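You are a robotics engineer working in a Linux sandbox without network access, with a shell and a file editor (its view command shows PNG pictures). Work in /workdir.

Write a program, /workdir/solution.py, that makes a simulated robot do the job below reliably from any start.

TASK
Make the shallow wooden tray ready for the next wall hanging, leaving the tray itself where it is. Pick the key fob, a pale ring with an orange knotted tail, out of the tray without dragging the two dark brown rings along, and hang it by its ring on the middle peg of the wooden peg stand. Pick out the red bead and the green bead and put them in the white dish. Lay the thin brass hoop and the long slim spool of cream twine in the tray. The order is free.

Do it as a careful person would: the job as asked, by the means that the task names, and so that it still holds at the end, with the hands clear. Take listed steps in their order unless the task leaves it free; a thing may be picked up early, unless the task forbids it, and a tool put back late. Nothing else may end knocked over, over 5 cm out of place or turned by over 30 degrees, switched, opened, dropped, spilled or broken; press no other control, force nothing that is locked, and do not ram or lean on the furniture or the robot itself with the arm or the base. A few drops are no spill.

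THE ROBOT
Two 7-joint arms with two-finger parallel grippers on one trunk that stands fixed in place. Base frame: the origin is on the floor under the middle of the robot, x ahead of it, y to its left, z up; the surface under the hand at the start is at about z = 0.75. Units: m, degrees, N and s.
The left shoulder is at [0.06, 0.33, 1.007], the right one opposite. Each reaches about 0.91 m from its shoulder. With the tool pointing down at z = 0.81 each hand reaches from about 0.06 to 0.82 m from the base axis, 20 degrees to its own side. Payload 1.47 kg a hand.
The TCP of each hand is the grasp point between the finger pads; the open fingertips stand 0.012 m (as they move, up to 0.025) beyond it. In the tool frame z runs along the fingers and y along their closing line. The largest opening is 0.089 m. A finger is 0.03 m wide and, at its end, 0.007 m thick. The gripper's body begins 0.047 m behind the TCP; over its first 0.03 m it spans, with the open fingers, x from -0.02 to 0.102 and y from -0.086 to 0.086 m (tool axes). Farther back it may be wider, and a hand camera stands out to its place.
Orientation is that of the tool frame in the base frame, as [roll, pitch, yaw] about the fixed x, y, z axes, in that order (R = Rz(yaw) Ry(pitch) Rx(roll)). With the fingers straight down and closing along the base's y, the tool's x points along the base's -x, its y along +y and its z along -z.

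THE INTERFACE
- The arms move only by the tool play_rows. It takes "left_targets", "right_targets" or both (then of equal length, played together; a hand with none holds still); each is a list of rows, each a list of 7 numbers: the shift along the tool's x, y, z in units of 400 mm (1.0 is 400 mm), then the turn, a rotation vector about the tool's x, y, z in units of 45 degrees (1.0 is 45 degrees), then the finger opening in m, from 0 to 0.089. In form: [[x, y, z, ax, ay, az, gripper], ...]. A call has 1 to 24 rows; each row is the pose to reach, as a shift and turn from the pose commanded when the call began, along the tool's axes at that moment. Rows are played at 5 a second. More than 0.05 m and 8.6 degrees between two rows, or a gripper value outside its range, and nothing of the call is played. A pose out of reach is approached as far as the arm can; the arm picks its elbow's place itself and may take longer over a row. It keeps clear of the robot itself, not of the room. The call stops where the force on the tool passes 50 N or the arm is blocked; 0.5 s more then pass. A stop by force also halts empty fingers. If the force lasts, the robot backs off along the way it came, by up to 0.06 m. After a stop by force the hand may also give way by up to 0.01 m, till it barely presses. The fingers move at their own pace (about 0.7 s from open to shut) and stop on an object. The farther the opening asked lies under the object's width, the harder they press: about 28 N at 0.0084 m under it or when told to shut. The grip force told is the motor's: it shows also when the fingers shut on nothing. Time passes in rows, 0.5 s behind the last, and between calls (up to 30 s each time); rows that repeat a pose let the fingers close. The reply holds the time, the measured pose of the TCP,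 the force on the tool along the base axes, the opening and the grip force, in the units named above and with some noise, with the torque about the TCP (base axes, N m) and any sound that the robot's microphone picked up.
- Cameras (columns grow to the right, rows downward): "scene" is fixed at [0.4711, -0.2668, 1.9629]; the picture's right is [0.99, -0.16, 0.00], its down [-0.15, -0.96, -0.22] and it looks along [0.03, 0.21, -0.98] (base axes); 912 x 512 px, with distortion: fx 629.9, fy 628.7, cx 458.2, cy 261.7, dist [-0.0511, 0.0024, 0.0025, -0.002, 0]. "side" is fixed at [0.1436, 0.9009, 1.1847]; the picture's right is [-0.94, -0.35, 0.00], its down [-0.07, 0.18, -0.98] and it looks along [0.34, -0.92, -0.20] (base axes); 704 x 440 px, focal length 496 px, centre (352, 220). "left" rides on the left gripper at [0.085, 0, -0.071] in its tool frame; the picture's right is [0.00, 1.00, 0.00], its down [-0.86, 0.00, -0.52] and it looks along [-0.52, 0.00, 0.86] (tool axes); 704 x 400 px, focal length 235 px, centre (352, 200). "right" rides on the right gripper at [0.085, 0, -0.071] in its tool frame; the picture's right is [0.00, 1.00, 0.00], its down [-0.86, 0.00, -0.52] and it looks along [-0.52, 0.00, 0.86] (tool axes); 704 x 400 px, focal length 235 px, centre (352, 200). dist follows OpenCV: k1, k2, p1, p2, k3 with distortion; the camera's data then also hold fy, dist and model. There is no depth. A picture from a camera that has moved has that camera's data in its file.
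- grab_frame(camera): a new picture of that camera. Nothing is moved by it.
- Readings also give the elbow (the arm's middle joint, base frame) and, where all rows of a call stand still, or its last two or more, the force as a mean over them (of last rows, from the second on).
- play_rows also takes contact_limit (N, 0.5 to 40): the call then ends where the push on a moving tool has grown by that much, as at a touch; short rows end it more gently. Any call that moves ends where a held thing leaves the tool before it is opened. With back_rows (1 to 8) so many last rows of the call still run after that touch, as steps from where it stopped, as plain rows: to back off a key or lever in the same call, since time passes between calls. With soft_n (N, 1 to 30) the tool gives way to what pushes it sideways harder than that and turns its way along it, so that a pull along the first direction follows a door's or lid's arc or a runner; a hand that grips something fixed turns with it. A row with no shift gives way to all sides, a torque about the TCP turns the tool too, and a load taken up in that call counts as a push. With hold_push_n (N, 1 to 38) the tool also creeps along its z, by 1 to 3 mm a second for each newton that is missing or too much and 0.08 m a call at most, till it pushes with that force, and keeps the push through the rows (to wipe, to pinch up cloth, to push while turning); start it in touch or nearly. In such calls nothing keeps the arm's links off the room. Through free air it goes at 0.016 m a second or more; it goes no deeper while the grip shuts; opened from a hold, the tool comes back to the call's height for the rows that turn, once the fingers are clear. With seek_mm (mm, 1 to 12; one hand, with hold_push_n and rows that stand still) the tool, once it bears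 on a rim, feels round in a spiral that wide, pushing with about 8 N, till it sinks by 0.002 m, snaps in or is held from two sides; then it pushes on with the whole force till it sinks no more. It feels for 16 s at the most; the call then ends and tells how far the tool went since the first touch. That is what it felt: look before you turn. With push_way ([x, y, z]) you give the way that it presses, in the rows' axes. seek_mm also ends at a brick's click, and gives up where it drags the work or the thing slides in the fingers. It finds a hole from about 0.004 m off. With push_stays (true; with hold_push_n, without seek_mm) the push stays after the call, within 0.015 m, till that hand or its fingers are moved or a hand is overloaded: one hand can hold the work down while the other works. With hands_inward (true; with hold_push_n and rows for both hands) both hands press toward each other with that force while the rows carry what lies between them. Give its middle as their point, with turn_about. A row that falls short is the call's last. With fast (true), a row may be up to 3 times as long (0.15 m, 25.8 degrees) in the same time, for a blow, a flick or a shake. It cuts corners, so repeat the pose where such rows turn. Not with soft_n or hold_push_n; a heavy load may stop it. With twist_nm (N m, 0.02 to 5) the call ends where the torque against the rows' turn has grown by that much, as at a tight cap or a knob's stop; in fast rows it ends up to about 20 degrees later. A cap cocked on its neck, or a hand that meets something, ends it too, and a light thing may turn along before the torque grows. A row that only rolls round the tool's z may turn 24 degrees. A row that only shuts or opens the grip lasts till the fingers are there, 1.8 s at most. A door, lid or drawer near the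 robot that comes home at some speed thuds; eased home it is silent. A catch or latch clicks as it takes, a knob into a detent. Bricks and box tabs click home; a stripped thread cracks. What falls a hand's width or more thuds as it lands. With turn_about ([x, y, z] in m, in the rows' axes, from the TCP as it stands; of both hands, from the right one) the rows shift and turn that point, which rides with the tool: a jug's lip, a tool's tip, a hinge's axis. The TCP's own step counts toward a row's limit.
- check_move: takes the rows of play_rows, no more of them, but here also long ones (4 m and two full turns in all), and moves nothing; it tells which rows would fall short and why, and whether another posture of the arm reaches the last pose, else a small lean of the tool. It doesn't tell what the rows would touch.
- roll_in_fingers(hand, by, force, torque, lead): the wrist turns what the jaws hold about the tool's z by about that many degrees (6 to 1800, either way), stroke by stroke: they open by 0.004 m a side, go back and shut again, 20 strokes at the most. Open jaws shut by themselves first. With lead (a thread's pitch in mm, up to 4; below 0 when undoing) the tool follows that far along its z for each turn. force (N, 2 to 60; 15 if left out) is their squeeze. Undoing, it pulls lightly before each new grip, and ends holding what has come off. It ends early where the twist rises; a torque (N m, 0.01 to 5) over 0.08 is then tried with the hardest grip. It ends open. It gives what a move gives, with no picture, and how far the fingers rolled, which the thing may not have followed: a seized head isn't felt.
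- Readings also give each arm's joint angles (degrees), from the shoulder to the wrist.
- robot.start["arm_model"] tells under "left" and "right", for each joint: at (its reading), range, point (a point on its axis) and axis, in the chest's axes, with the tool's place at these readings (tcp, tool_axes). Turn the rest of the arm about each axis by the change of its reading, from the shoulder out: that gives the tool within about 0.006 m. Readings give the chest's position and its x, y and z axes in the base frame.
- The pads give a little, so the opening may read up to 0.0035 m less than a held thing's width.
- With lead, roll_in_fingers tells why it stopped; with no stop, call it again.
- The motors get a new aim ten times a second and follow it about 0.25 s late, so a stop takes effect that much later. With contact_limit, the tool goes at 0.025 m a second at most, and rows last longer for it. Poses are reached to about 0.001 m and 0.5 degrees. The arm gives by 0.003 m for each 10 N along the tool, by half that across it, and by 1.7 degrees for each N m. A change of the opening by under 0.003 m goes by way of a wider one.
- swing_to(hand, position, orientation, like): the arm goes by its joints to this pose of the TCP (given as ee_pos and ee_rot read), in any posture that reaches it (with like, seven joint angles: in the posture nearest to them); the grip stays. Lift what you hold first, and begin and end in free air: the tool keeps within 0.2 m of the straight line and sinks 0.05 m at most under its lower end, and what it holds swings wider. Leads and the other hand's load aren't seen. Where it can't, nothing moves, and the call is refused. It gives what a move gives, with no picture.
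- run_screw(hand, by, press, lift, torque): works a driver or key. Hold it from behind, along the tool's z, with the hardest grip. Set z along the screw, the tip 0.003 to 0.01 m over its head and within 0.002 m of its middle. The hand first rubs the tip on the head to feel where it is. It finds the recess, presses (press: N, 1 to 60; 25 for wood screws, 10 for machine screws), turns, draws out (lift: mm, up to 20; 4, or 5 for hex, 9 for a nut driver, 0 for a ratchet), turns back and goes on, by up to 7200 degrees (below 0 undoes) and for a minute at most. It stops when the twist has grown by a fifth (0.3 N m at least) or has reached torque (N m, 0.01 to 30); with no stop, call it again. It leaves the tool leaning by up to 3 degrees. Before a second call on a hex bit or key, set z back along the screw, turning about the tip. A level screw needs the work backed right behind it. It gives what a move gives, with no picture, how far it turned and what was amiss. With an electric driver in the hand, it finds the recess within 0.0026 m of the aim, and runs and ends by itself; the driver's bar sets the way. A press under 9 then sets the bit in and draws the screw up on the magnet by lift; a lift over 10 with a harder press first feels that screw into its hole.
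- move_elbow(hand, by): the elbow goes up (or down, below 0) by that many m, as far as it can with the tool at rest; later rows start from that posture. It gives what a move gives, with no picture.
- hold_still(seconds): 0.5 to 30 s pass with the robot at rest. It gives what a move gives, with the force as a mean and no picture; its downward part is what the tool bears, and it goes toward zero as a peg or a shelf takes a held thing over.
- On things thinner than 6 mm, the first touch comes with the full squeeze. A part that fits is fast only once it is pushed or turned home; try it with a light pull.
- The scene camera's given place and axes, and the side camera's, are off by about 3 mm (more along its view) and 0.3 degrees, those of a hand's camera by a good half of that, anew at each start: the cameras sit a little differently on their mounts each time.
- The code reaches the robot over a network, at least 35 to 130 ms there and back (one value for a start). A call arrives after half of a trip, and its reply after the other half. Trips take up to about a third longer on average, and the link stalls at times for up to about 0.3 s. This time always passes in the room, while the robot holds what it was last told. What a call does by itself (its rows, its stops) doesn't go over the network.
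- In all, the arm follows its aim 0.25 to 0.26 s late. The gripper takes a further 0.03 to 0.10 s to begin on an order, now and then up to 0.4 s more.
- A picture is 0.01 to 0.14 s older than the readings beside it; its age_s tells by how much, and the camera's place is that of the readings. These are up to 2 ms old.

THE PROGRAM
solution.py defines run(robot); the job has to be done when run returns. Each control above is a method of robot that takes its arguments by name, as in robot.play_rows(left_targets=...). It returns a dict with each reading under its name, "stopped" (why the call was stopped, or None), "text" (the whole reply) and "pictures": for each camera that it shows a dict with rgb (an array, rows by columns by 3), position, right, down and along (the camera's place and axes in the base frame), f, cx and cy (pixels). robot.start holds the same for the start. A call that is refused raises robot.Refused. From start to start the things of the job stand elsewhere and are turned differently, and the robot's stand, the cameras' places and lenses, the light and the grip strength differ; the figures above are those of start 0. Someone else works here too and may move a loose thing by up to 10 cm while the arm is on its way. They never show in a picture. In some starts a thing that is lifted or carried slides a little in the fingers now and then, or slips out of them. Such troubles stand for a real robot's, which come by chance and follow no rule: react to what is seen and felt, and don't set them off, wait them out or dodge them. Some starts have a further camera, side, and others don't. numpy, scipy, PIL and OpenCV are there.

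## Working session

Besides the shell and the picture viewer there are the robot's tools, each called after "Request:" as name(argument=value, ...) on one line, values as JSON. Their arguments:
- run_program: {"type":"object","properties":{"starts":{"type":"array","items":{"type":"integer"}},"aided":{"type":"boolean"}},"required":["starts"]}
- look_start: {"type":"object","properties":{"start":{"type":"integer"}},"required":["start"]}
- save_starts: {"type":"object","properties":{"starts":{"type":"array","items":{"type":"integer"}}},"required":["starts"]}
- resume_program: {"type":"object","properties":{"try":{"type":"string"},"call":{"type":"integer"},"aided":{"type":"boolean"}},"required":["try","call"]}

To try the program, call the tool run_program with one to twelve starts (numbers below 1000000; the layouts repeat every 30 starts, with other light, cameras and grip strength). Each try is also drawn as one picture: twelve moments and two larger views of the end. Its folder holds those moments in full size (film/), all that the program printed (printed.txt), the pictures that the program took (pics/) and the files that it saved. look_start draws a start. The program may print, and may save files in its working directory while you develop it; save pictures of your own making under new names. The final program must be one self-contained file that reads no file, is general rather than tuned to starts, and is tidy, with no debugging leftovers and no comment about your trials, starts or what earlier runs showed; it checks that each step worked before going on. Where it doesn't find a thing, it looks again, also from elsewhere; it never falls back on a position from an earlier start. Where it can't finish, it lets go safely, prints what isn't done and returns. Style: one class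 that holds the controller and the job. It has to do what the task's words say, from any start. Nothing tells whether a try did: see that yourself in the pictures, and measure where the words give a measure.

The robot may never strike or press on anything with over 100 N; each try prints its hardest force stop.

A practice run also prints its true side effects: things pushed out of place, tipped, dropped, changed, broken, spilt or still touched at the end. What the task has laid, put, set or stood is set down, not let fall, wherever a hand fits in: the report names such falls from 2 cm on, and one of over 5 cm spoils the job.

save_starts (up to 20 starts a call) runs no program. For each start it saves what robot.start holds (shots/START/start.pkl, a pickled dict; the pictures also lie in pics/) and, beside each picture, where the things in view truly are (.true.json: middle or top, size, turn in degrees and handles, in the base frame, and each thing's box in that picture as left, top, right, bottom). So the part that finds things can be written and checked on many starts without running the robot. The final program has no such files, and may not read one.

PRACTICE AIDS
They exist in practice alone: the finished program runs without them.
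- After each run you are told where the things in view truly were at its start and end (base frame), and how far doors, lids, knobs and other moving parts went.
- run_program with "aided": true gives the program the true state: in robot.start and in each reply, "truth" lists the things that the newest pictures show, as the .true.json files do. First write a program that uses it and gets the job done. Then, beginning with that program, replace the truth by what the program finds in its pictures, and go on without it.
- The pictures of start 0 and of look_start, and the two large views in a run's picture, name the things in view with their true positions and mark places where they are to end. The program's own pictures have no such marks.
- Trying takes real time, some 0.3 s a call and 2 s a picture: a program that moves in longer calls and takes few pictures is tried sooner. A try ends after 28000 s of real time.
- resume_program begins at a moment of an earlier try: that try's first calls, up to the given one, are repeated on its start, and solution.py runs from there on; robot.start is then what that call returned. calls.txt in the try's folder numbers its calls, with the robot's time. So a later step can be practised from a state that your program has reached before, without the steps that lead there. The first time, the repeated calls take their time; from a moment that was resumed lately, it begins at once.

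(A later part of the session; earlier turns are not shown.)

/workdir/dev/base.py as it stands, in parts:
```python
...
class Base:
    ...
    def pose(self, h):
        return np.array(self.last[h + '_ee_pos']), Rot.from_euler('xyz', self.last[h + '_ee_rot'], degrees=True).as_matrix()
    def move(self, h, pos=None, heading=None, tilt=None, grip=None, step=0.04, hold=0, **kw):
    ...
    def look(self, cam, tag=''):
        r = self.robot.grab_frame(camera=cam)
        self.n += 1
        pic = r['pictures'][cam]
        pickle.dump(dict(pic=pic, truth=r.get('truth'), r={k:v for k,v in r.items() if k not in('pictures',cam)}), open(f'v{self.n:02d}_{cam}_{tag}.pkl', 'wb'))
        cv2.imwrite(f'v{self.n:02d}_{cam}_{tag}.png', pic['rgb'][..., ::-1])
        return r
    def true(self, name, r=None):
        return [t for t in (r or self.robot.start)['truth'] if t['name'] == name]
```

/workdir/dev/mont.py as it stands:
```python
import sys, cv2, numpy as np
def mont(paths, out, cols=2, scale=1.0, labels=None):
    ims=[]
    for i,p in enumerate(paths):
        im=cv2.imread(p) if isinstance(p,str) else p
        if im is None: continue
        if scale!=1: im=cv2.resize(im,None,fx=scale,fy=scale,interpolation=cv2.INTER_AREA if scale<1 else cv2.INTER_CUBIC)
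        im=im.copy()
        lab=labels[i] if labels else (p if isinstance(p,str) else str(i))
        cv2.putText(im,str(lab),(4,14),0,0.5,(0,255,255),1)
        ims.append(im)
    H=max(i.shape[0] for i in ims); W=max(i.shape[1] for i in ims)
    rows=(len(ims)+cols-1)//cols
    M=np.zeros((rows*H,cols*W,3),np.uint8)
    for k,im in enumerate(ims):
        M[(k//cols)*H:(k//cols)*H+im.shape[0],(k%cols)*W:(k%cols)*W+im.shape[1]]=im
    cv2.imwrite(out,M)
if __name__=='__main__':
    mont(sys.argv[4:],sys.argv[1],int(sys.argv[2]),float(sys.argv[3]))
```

View /workdir/dev/m1.png

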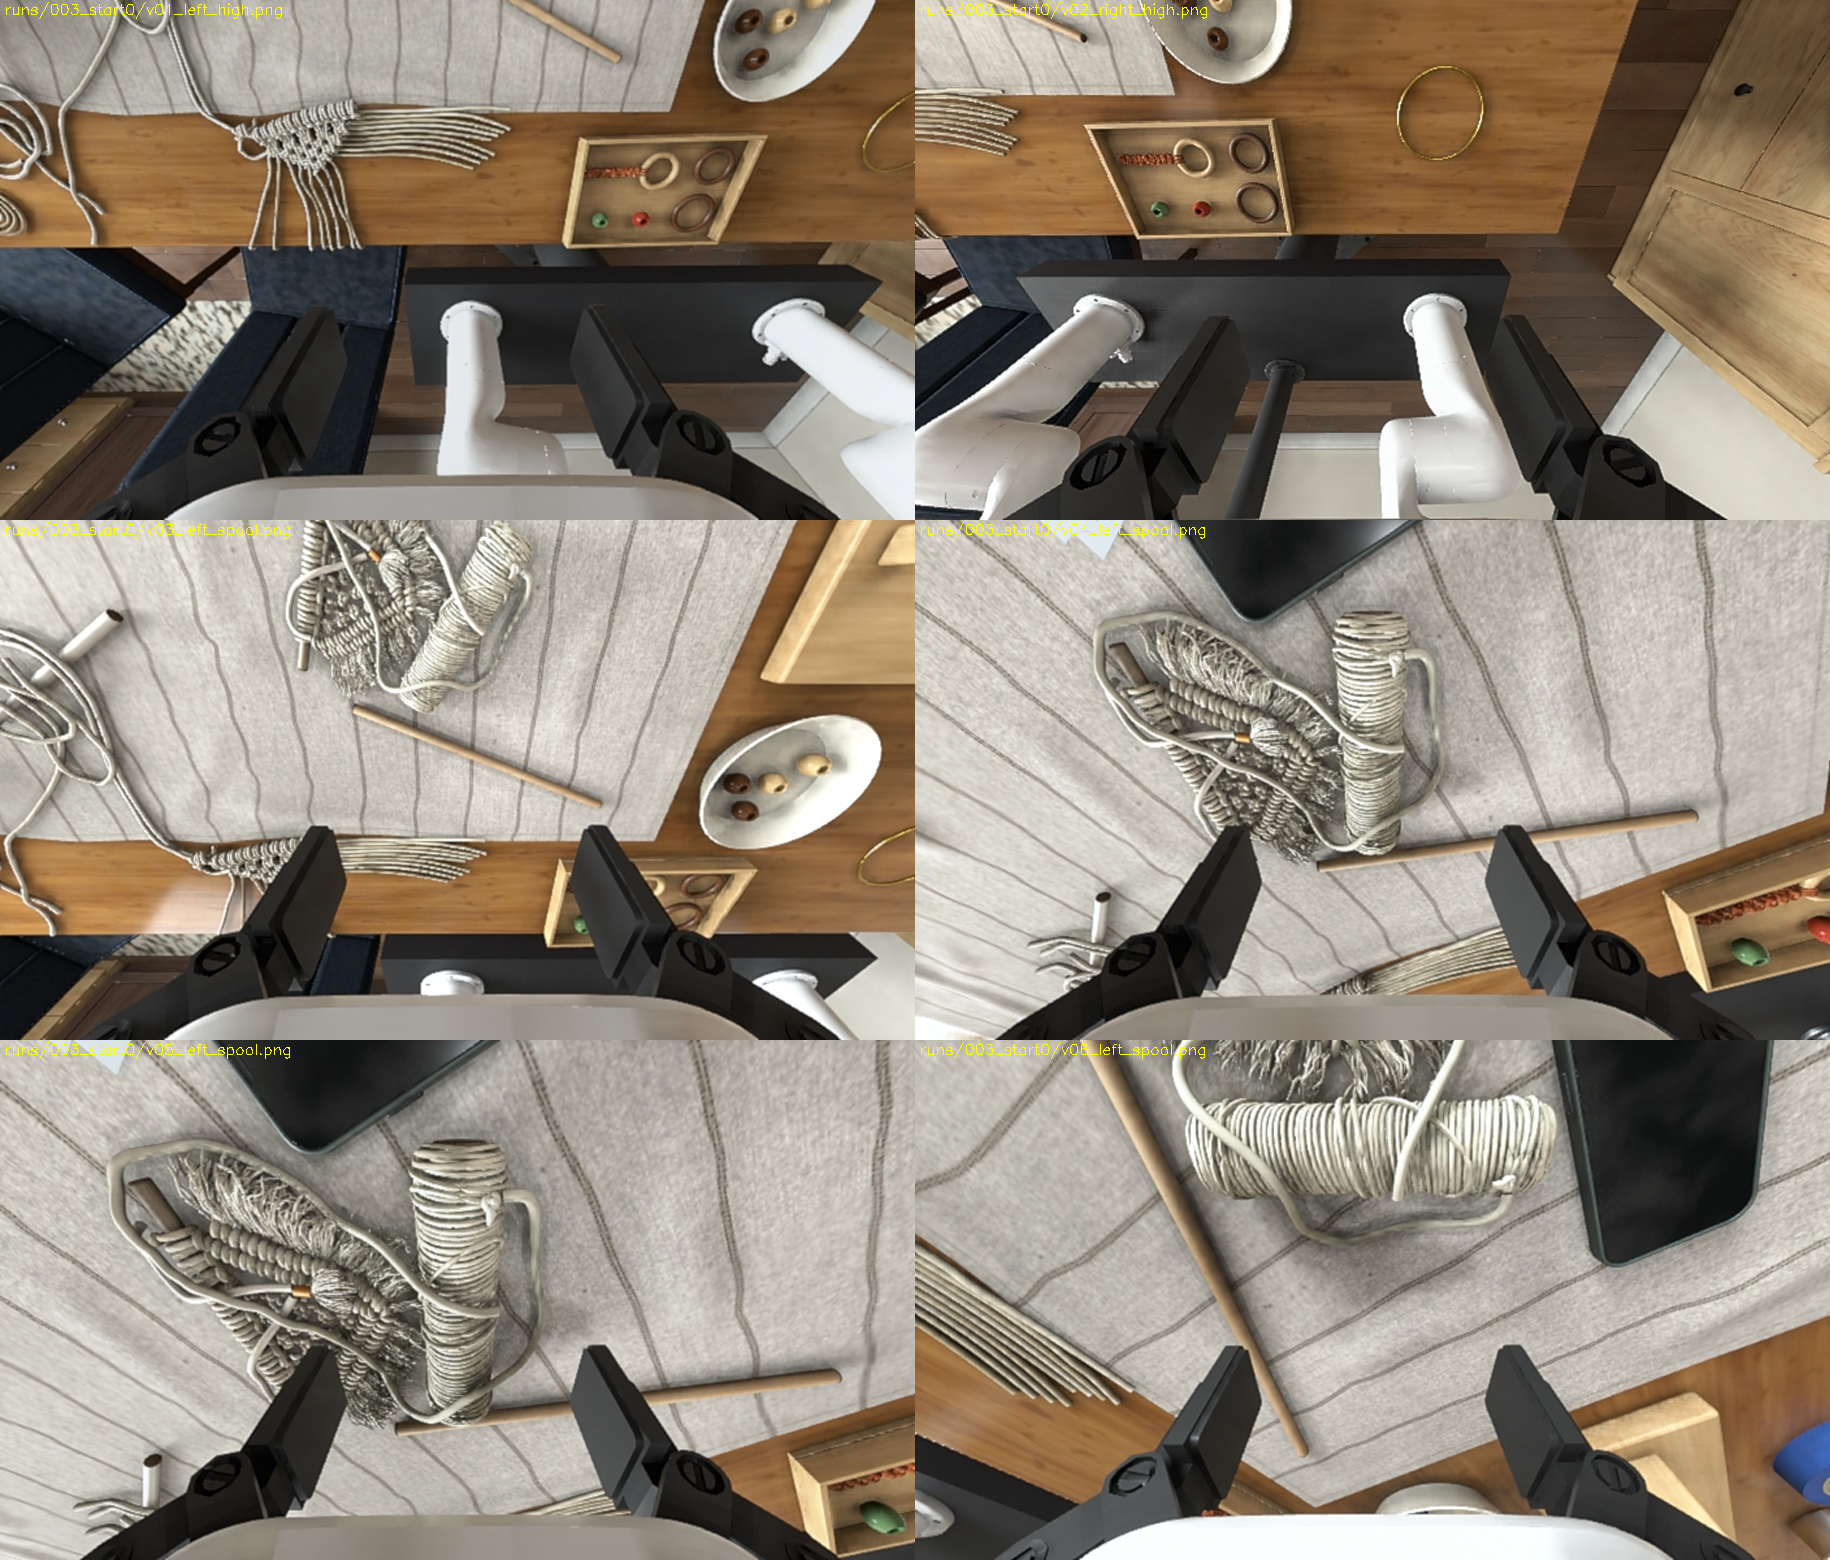

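View /workdir/dev/m2.png

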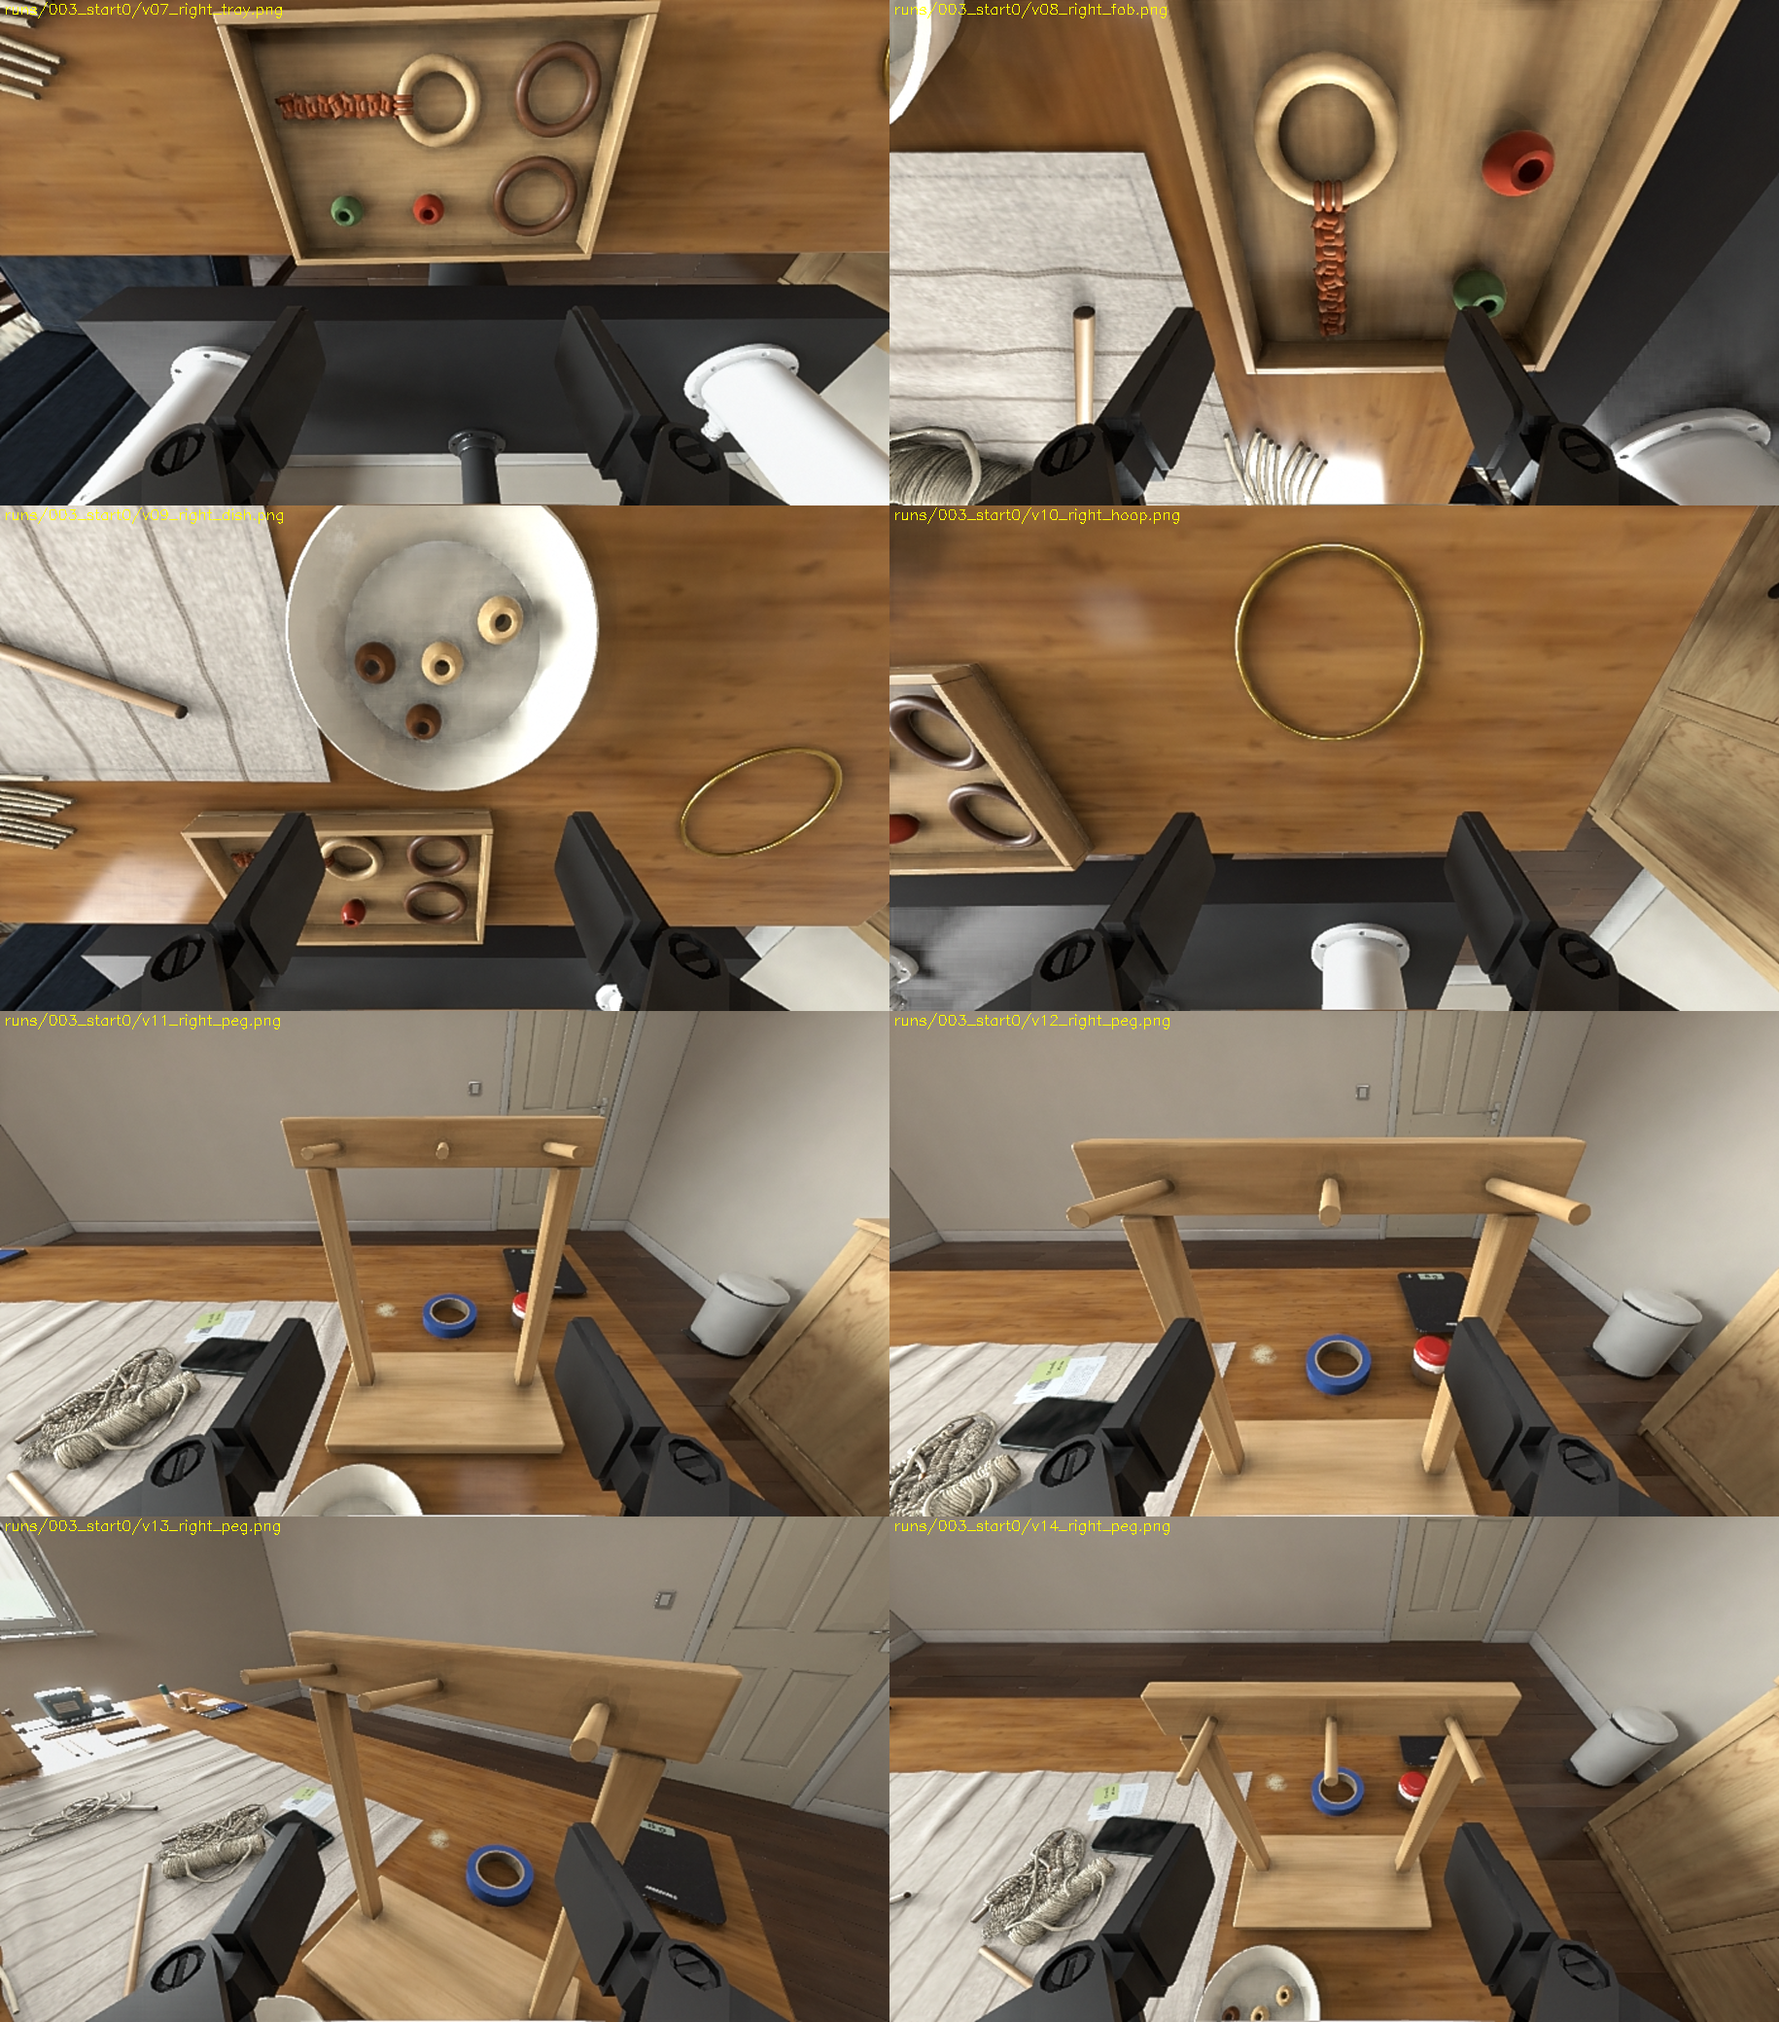

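```bash
cd /workdir; cat > dev/geo.py <<'E'
import pickle, numpy as np, cv2
def load(p): return pickle.load(open(p,'rb'))
def proj(pic,P):
    d=np.asarray(P,float)-pic['position']
    z=d@pic['along']; x=d@pic['right']/z; y=d@pic['down']/z
    return np.stack([pic['f']*x+pic['cx'],pic['f']*y+pic['cy']],-1)
def ray(pic,u,v):
    d=pic['along']+pic['right']*(u-pic['cx'])/pic['f']+pic['down']*(v-pic['cy'])/pic['f']
    return d/np.linalg.norm(d)
def ortho(pic,c,z,half,res,grid=0.01):
    n=int(2*half/res)
    a=(np.arange(n)-n/2)*res
    X,Y=np.meshgrid(c[0]+a,c[1]-a)
    uv=proj(pic,np.stack([X,Y,np.full_like(X,z)],-1)).astype(np.float32)
    im=cv2.remap(pic['rgb'],uv[...,0]-.5,uv[...,1]-.5,cv2.INTER_CUBIC)[...,::-1].copy()
    if grid:
        for k in range(-int(half/grid),int(half/grid)+1):
            for l in range(-int(half/grid),int(half/grid)+1):
                cv2.circle(im,(int(n/2+k*grid/res),int(n/2+l*grid/res)),2 if (k%5==0 and l%5==0) else 1,(255,0,0) if (k or l) else (0,255,0),-1)
    return im
def tri(obs):
    A=np.zeros((3,3));b=np.zeros(3)
    for pic,u,v in obs:
        d=ray(pic,u,v);M=np.eye(3)-np.outer(d,d);A+=M;b+=M@pic['position']
    return np.linalg.solve(A,b)
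E
python3 - <<'E'
import sys; sys.path.insert(0,'dev')
from geo import *; from mont import mont
R='runs/003_start0/'
a=ortho(load(R+'v08_right_fob.pkl')['pic'],(0.381,0.094),0.761,0.09,0.0003)
b=ortho(load(R+'v07_right_tray.pkl')['pic'],(0.347,0.053),0.776,0.15,0.0005)
c=ortho(load(R+'v09_right_dish.pkl')['pic'],(0.56,-0.03),0.756,0.105,0.00035)
d=ortho(load(R+'v10_right_hoop.pkl')['pic'],(0.436,-0.297),0.752,0.075,0.00025)
e=ortho(load(R+'v05_left_spool.pkl')['pic'],(0.714,0.32),0.77,0.12,0.0004)
f=ortho(load(R+'v09_right_dish.pkl')['pic'],(0.56,-0.03),0.783,0.105,0.00035)
mont([a,b,c,d,e,f],'dev/m1.png',3)
ims=[]
for n in ['v11','v12','v13','v14']:
    p=load(R+n+'_right_peg.pkl')['pic']
    uv=proj(p,[0.725,-0.13,1.138]); print(uv)
    x0,y0=int(uv[0])-70,int(uv[1])-50; print(x0,y0)
    im=cv2.resize(p['rgb'][y0:y0+100,x0:x0+140,::-1],None,fx=6,fy=6,interpolation=cv2.INTER_CUBIC)
    cv2.circle(im,(int((uv[0]-x0)*6),int((uv[1]-y0)*6)),3,(255,0,0),-1)
    ims.append(im)
mont(ims,'dev/m2.png',2)
E
```

```text
[352.54689659 107.41433984]
282 57
[351.50025249 142.11654385]
281 92
[325.66992117 135.21687294]
255 85
[351.41601591 179.8772911 ]
281 129
```

View /workdir/dev/m1.png

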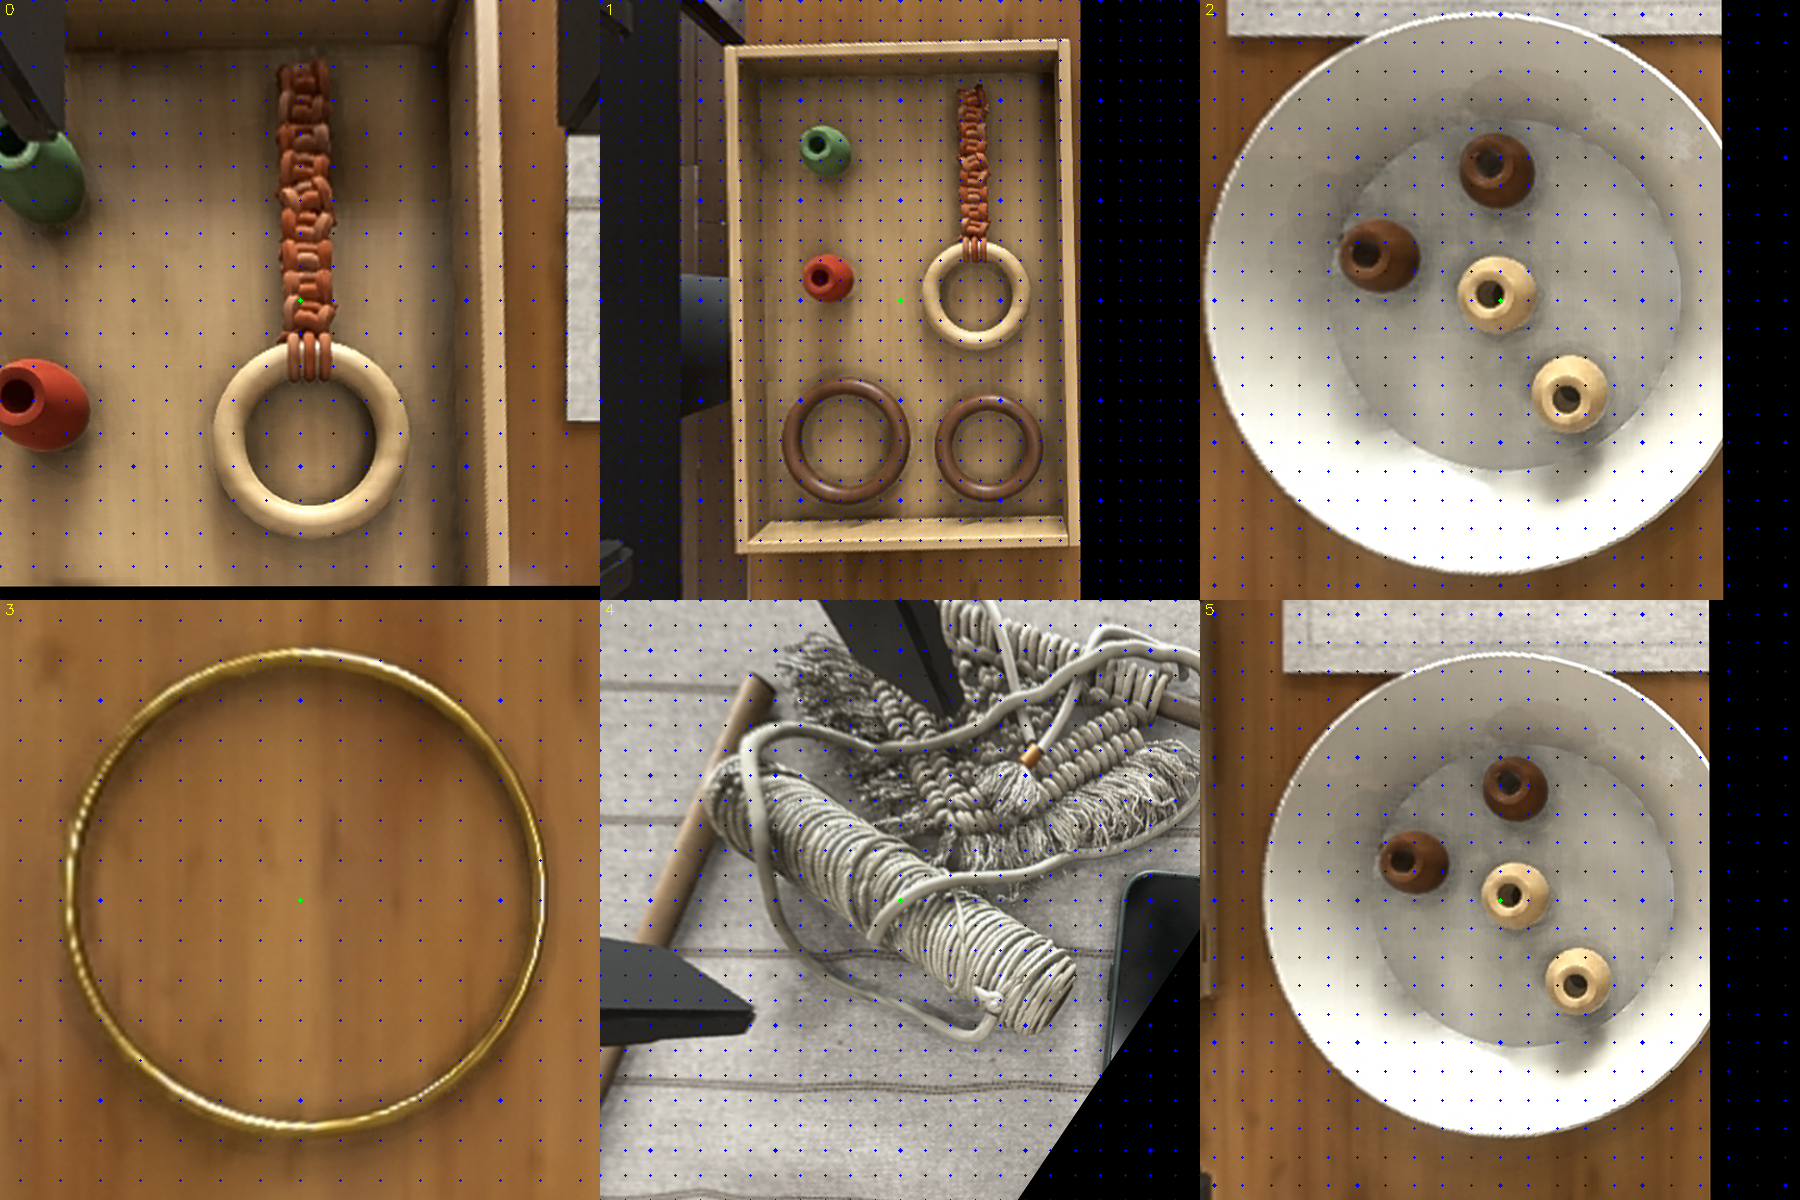

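View /workdir/dev/m2.png

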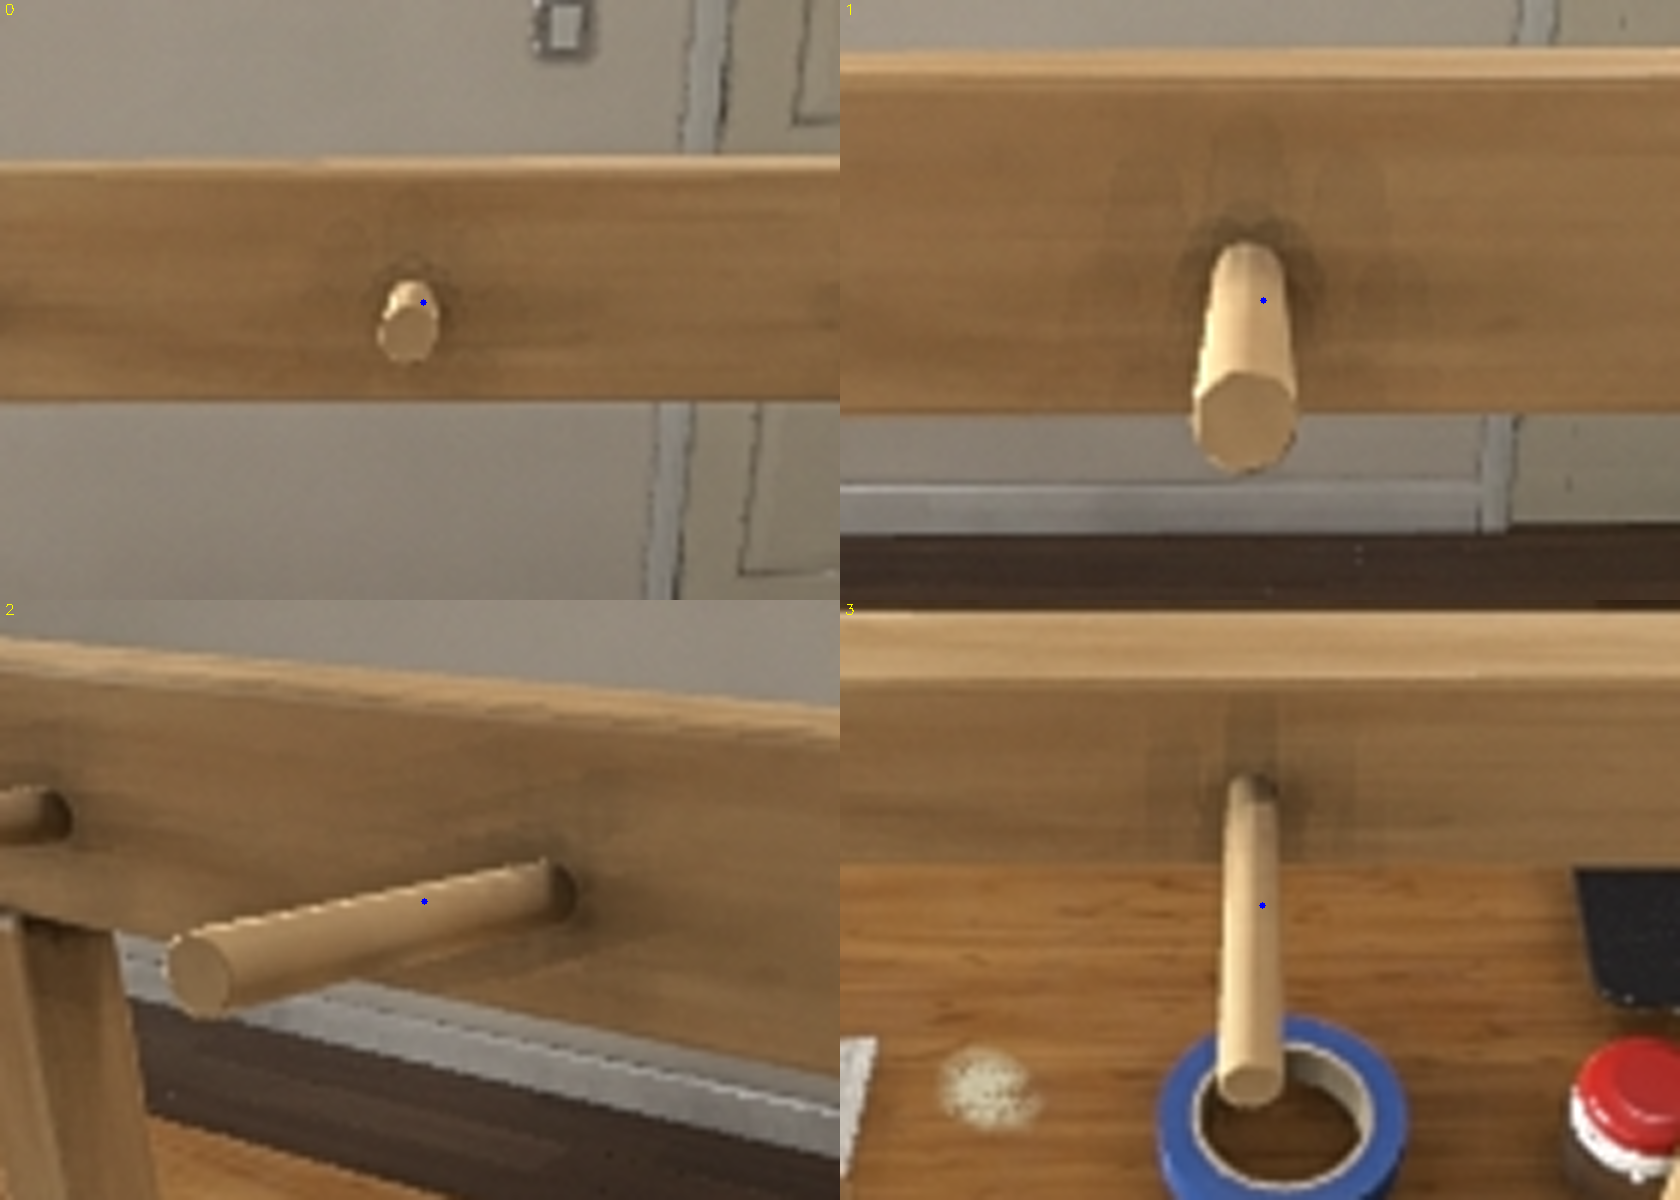

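```bash
cd /workdir; python3 - <<'E'
import sys; sys.path.insert(0,'dev')
from geo import *; from mont import mont
R='runs/003_start0/'
P=[load(R+n+'_right_peg.pkl')['pic'] for n in ['v11','v12','v13','v14']]
O=[(282,57),(281,92),(255,85),(281,129)]
def T(pts): return tri([(p,o[0]+(q[0]%840)/6,o[1]+(q[1]%600)/6) for p,o,q in zip(P,O,pts) if q])
print('tip',T([(408,332),(1245,420),(199,975),(1250,1085)]))
print('root',T([(412,302),(1247,275),(552,895),(1252,795)]))
s=1.3*1798/1830
def T2(pts): return tri([(p,(q[0]%899)/s,(q[1]%511)/s) for p,q in zip(P,pts) if q])
print('bar top front left',T2([(284,1134),(1083,1160),(292,1655),(1153,1714)]))
print('bar top front right',T2([(611,1132),(1603,1156),(750,1694),(1537,1713)]))
print('bar bottom front left',T2([(296,1181),(1112,1229),None,(1175,1754)]))
print('bar bottom front right',T2([(600,1180),(1573,1227),(706,1781),(1513,1754)]))
print('bar top back left',T2([None,(1096,1151),None,(1160,1701)]))
print('left tip',T2([(310,1166),(1089,1229),(249,1694),(1197,1800)]))
print('right tip',T2([(583,1165),(1597,1225),(589,1767),(1492,1797)]))
print('base fl',T2([(329,1461),None,None,(1246,1941)]))
print('base fr',T2([(570,1461),None,None,(1446,1942)]))
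print('base bl',T2([(354,1368),None,None,(1261,1855)]))
print('base br',T2([(549,1368),None,None,(1434,1855)]))
print('post l foot',T2([(370,1400),(1247,1490),(378,1938),(1275,1891)]))
print('post r foot',T2([(528,1400),(1445,1490),None,(1416,1891)]))
E
python3 dev/mont.py dev/m1.png 3 0.9 shots/{1,3,5,6,7,12,13,23,29}/pics/000_right.png shots/{1,3,5}/pics/000_left.png
```

```text
tip [ 0.68779372 -0.12814675  1.13939896]
root [ 0.75853513 -0.1279047   1.13137833]
bar top front left [0.75996347 0.02386069 1.15375118]
bar top front right [ 0.76328644 -0.27979599  1.15473036]
bar bottom front left [0.76036257 0.02465903 1.11141559]
bar bottom front right [ 0.7623207  -0.27936872  1.11120342]
bar top back left [0.77501379 0.0242066  1.15648499]
left tip [ 0.68761163 -0.02724769  1.13984781]
right tip [ 0.69052524 -0.22948985  1.13936217]
base fl [0.68482547 0.04454743 0.73809623]
base fr [ 0.68244963 -0.29603663  0.74571831]
base bl [0.83115808 0.0422345  0.76567697]
base br [ 0.8308606  -0.30045425  0.7674157 ]
post l foot [7.65489940e-01 3.01185759e-04 7.59045765e-01]
post r foot [ 0.75589872 -0.24853078  0.77768975]
```

View /workdir/dev/m1.png

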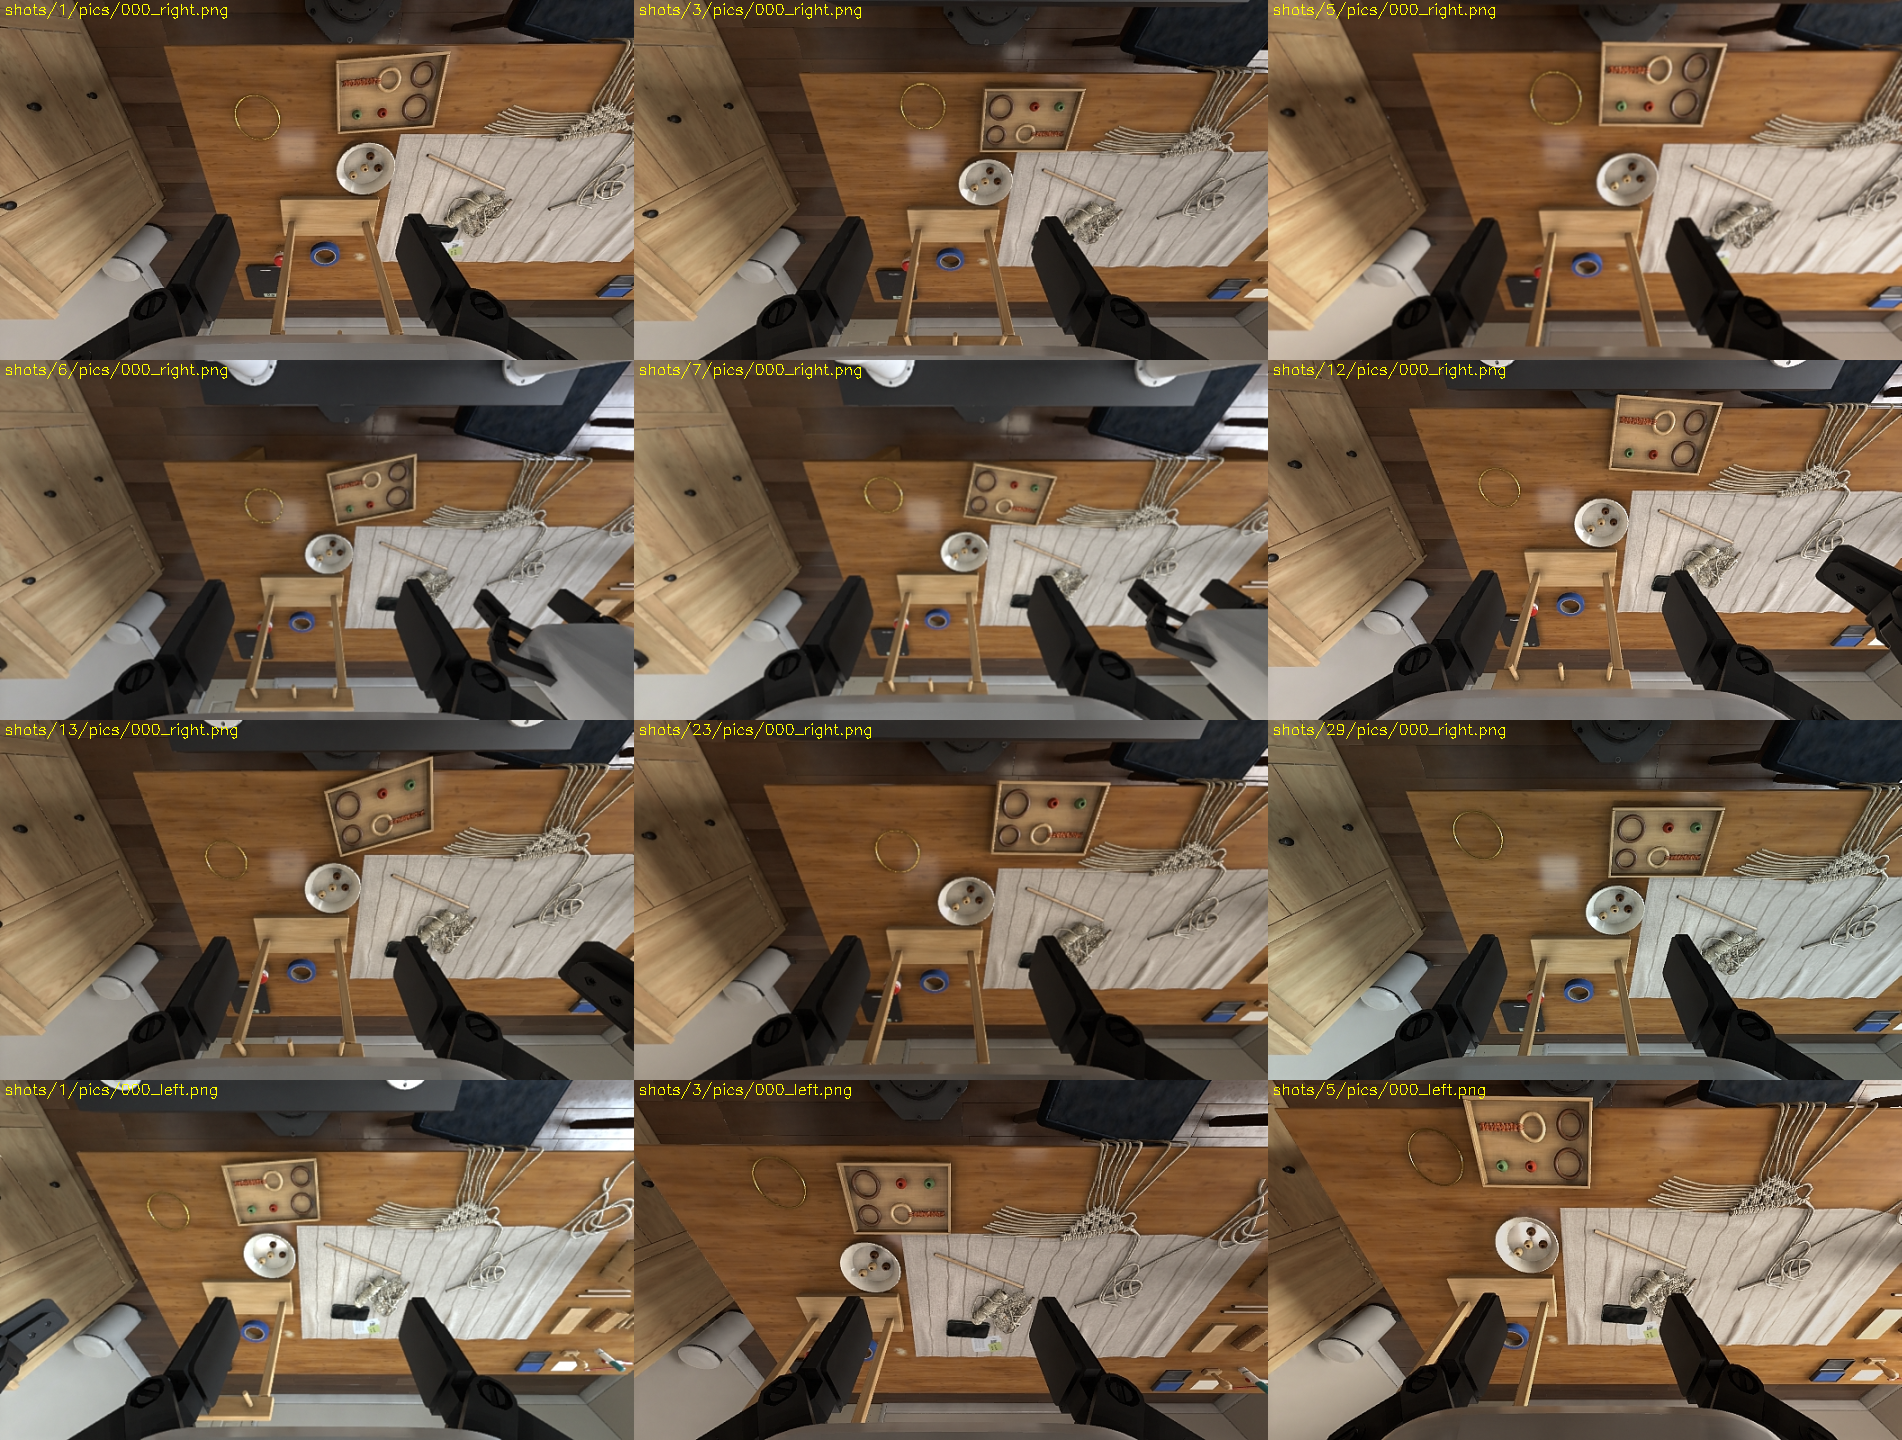

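```bash
cd /workdir; cat dev/base.py > solution.py; cat >> solution.py <<'E'

def tip(w): return math.sqrt(0.055**2-(w/2-0.009)**2)-0.030
def u(a): return np.array([math.cos(math.radians(a)), math.sin(math.radians(a)), 0])
def wrap(a, c): return (a - c + 180) % 360 - 180 + c
def at(p, z): return np.array([p[0], p[1], z])
def run(robot):
    b = Base(robot)
    T = [t for t in b.true('ring tray') if 'centre' in t][0]
    tray = np.array(T['centre']); ty = T['yaw']
    dish = np.array(b.true('bead dish')[0]['centre'])
    hoop = np.array(b.true('brass hoop')[0]['centre'])
    spool = np.array(b.true('twine spool')[0]['centre'])
    peg = np.array(b.true('middle peg')[0]['top'])
    fob = b.true('knotted key fob')[0]
    beads = [np.array(t['centre']) for t in b.true('wooden bead')]
    def show(name):
        r = b.look('scene', name); print([ (t['name'], t.get('centre'), t['yaw'], t.get('tilt')) for t in r['truth'] if t['name']==name])
    b.move('left', [0.40, 0.42, 1.1], 0)
    h = 'right'
    b.move(h, [0.40, -0.1, 1.1], 0)
    for bead, spot, hd in zip(beads, [(0.034, 0.016), (-0.022, -0.03)], [10, 40]):
        b.move(h, at(bead, 0.85), wrap(ty+90, 0) if abs(wrap(ty+90,0))<90 else wrap(ty-90,0), grip=0.045)
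        b.look(h, 'bead')
        b.move(h, at(bead, 0.759+tip(0.024)))
        b.move(h, grip=0.0); print(b.last[h+'_grip_force'])
        b.move(h, at(bead, 0.85))
        b.look(h, 'beadheld')
        p = dish + [*spot, 0]
        b.move(h, at(p, 0.85), hd)
        b.look(h, 'beadheld')
        b.move(h, at(p, 0.795))
        b.move(h, at(p, 0.775), contact_limit=2, step=0.002); print(b.last['text'])
        b.move(h, grip=0.032)
        b.move(h, at(p, 0.86))
        b.look(h, 'beadput')
    # fob
    hd = wrap(fob['yaw'] + 90, 55)
    ring = np.array(fob['centre']) + 0.041*u(hd)
    g = ring - 0.048*u(hd)
    b.move(h, at(g, 0.85), hd, grip=0.035)
    b.look(h, 'fob')
    b.move(h, at(g, 0.79))
    b.move(h, at(g, 0.77), contact_limit=2, step=0.002)
    z = b.pose(h)[0][2]
    b.move(h, at(g, z+0.001))
    b.move(h, grip=0.0); print(b.last[h+'_grip_force'])
    b.look(h, 'fobgrip')
    b.move(h, at(g, 0.86))
    b.look(h, 'fobheld'); show('knotted key fob')
    b.move(h, [peg[0]-0.25, peg[1], 1.0], 0)
    b.move(h, [peg[0]-0.15, peg[1], 1.139-0.048], 0, 90)
    b.look(h, 'fobheld'); show('knotted key fob')
    b.move(h, [peg[0]-0.036-0.021-0.02, peg[1], 1.139-0.048], 0, 90)
    b.look(h, 'fobfront')
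    b.move(h, [peg[0]+0.005-0.021, peg[1], 1.136-0.048], 0, 90, contact_limit=3)
    b.look(h, 'fobon')
    b.move(h, [peg[0]+0.005-0.021, peg[1], 1.136-0.048-0.02], 0, 90, contact_limit=1.5, step=0.002)
    b.look(h, 'fobdown'); show('knotted key fob')
    b.move(h, grip=0.05)
    b.move(h, [peg[0]-0.12, peg[1], 1.08], 0, 90)
    b.look(h, 'fobhung'); show('knotted key fob')
    b.move(h, [peg[0]-0.28, peg[1]-0.1, 1.05], 0, 0)
    # hoop
    hd = 0
    g = hoop + 0.059*u(hd-90)
    b.move(h, at(g, 0.85), hd, grip=0.025)
    b.look(h, 'hoop')
    b.move(h, at(g, 0.785))
    b.move(h, at(g, 0.765), contact_limit=2, step=0.002)
    z = b.pose(h)[0][2]
    b.move(h, at(g, z+0.0005))
    b.move(h, grip=0.0); print(b.last[h+'_grip_force'])
    b.move(h, at(g, 0.85))
    b.look(h, 'hoopheld'); show('brass hoop')
    c = tray + 0.052*u(ty) + 0.012*u(ty+90)
    hd = ty - 90 + 30
    g = c + 0.059*u(hd-90)
    b.move(h, at(g, 0.85), hd)
    b.look(h, 'hoopheld'); show('brass hoop')
    b.move(h, at(g, 0.79))
    b.move(h, at(g, 0.77), contact_limit=2, step=0.002)
    b.move(h, grip=0.016)
    b.move(h, at(g, 0.87))
    b.look(h, 'hoopput'); show('brass hoop')
    b.move(h, [0.4, -0.4, 1.1], 0)
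    h = 'left'
    b.move(h, at(spool, 0.87), -34, grip=0.056)
    b.move(h, at(spool, 0.795))
    b.move(h, at(spool, 0.758+tip(0.038)), contact_limit=3, step=0.002)
    b.move(h, grip=0.0); print(b.last[h+'_grip_force'])
    b.look(h, 'spoolgrip')
    b.move(h, at(spool, 0.88))
    b.look(h, 'spoolheld'); show('twine spool')
    c = tray + 0.034*u(ty) - 0.002*u(ty+90)
    b.move(h, at(c, 0.88), wrap(ty+37-180, -30))
    b.look(h, 'spoolheld'); show('twine spool')
    b.move(h, at(c, 0.80))
    b.move(h, at(c, 0.775), contact_limit=2, step=0.002)
    b.move(h, grip=0.052)
    b.move(h, at(c, 0.92))
    b.look(h, 'spoolput'); show('twine spool')
    b.move(h, [0.4, 0.4, 1.1], 0)
    b.look('side', 'end')
E
```

```text
(no output)
```

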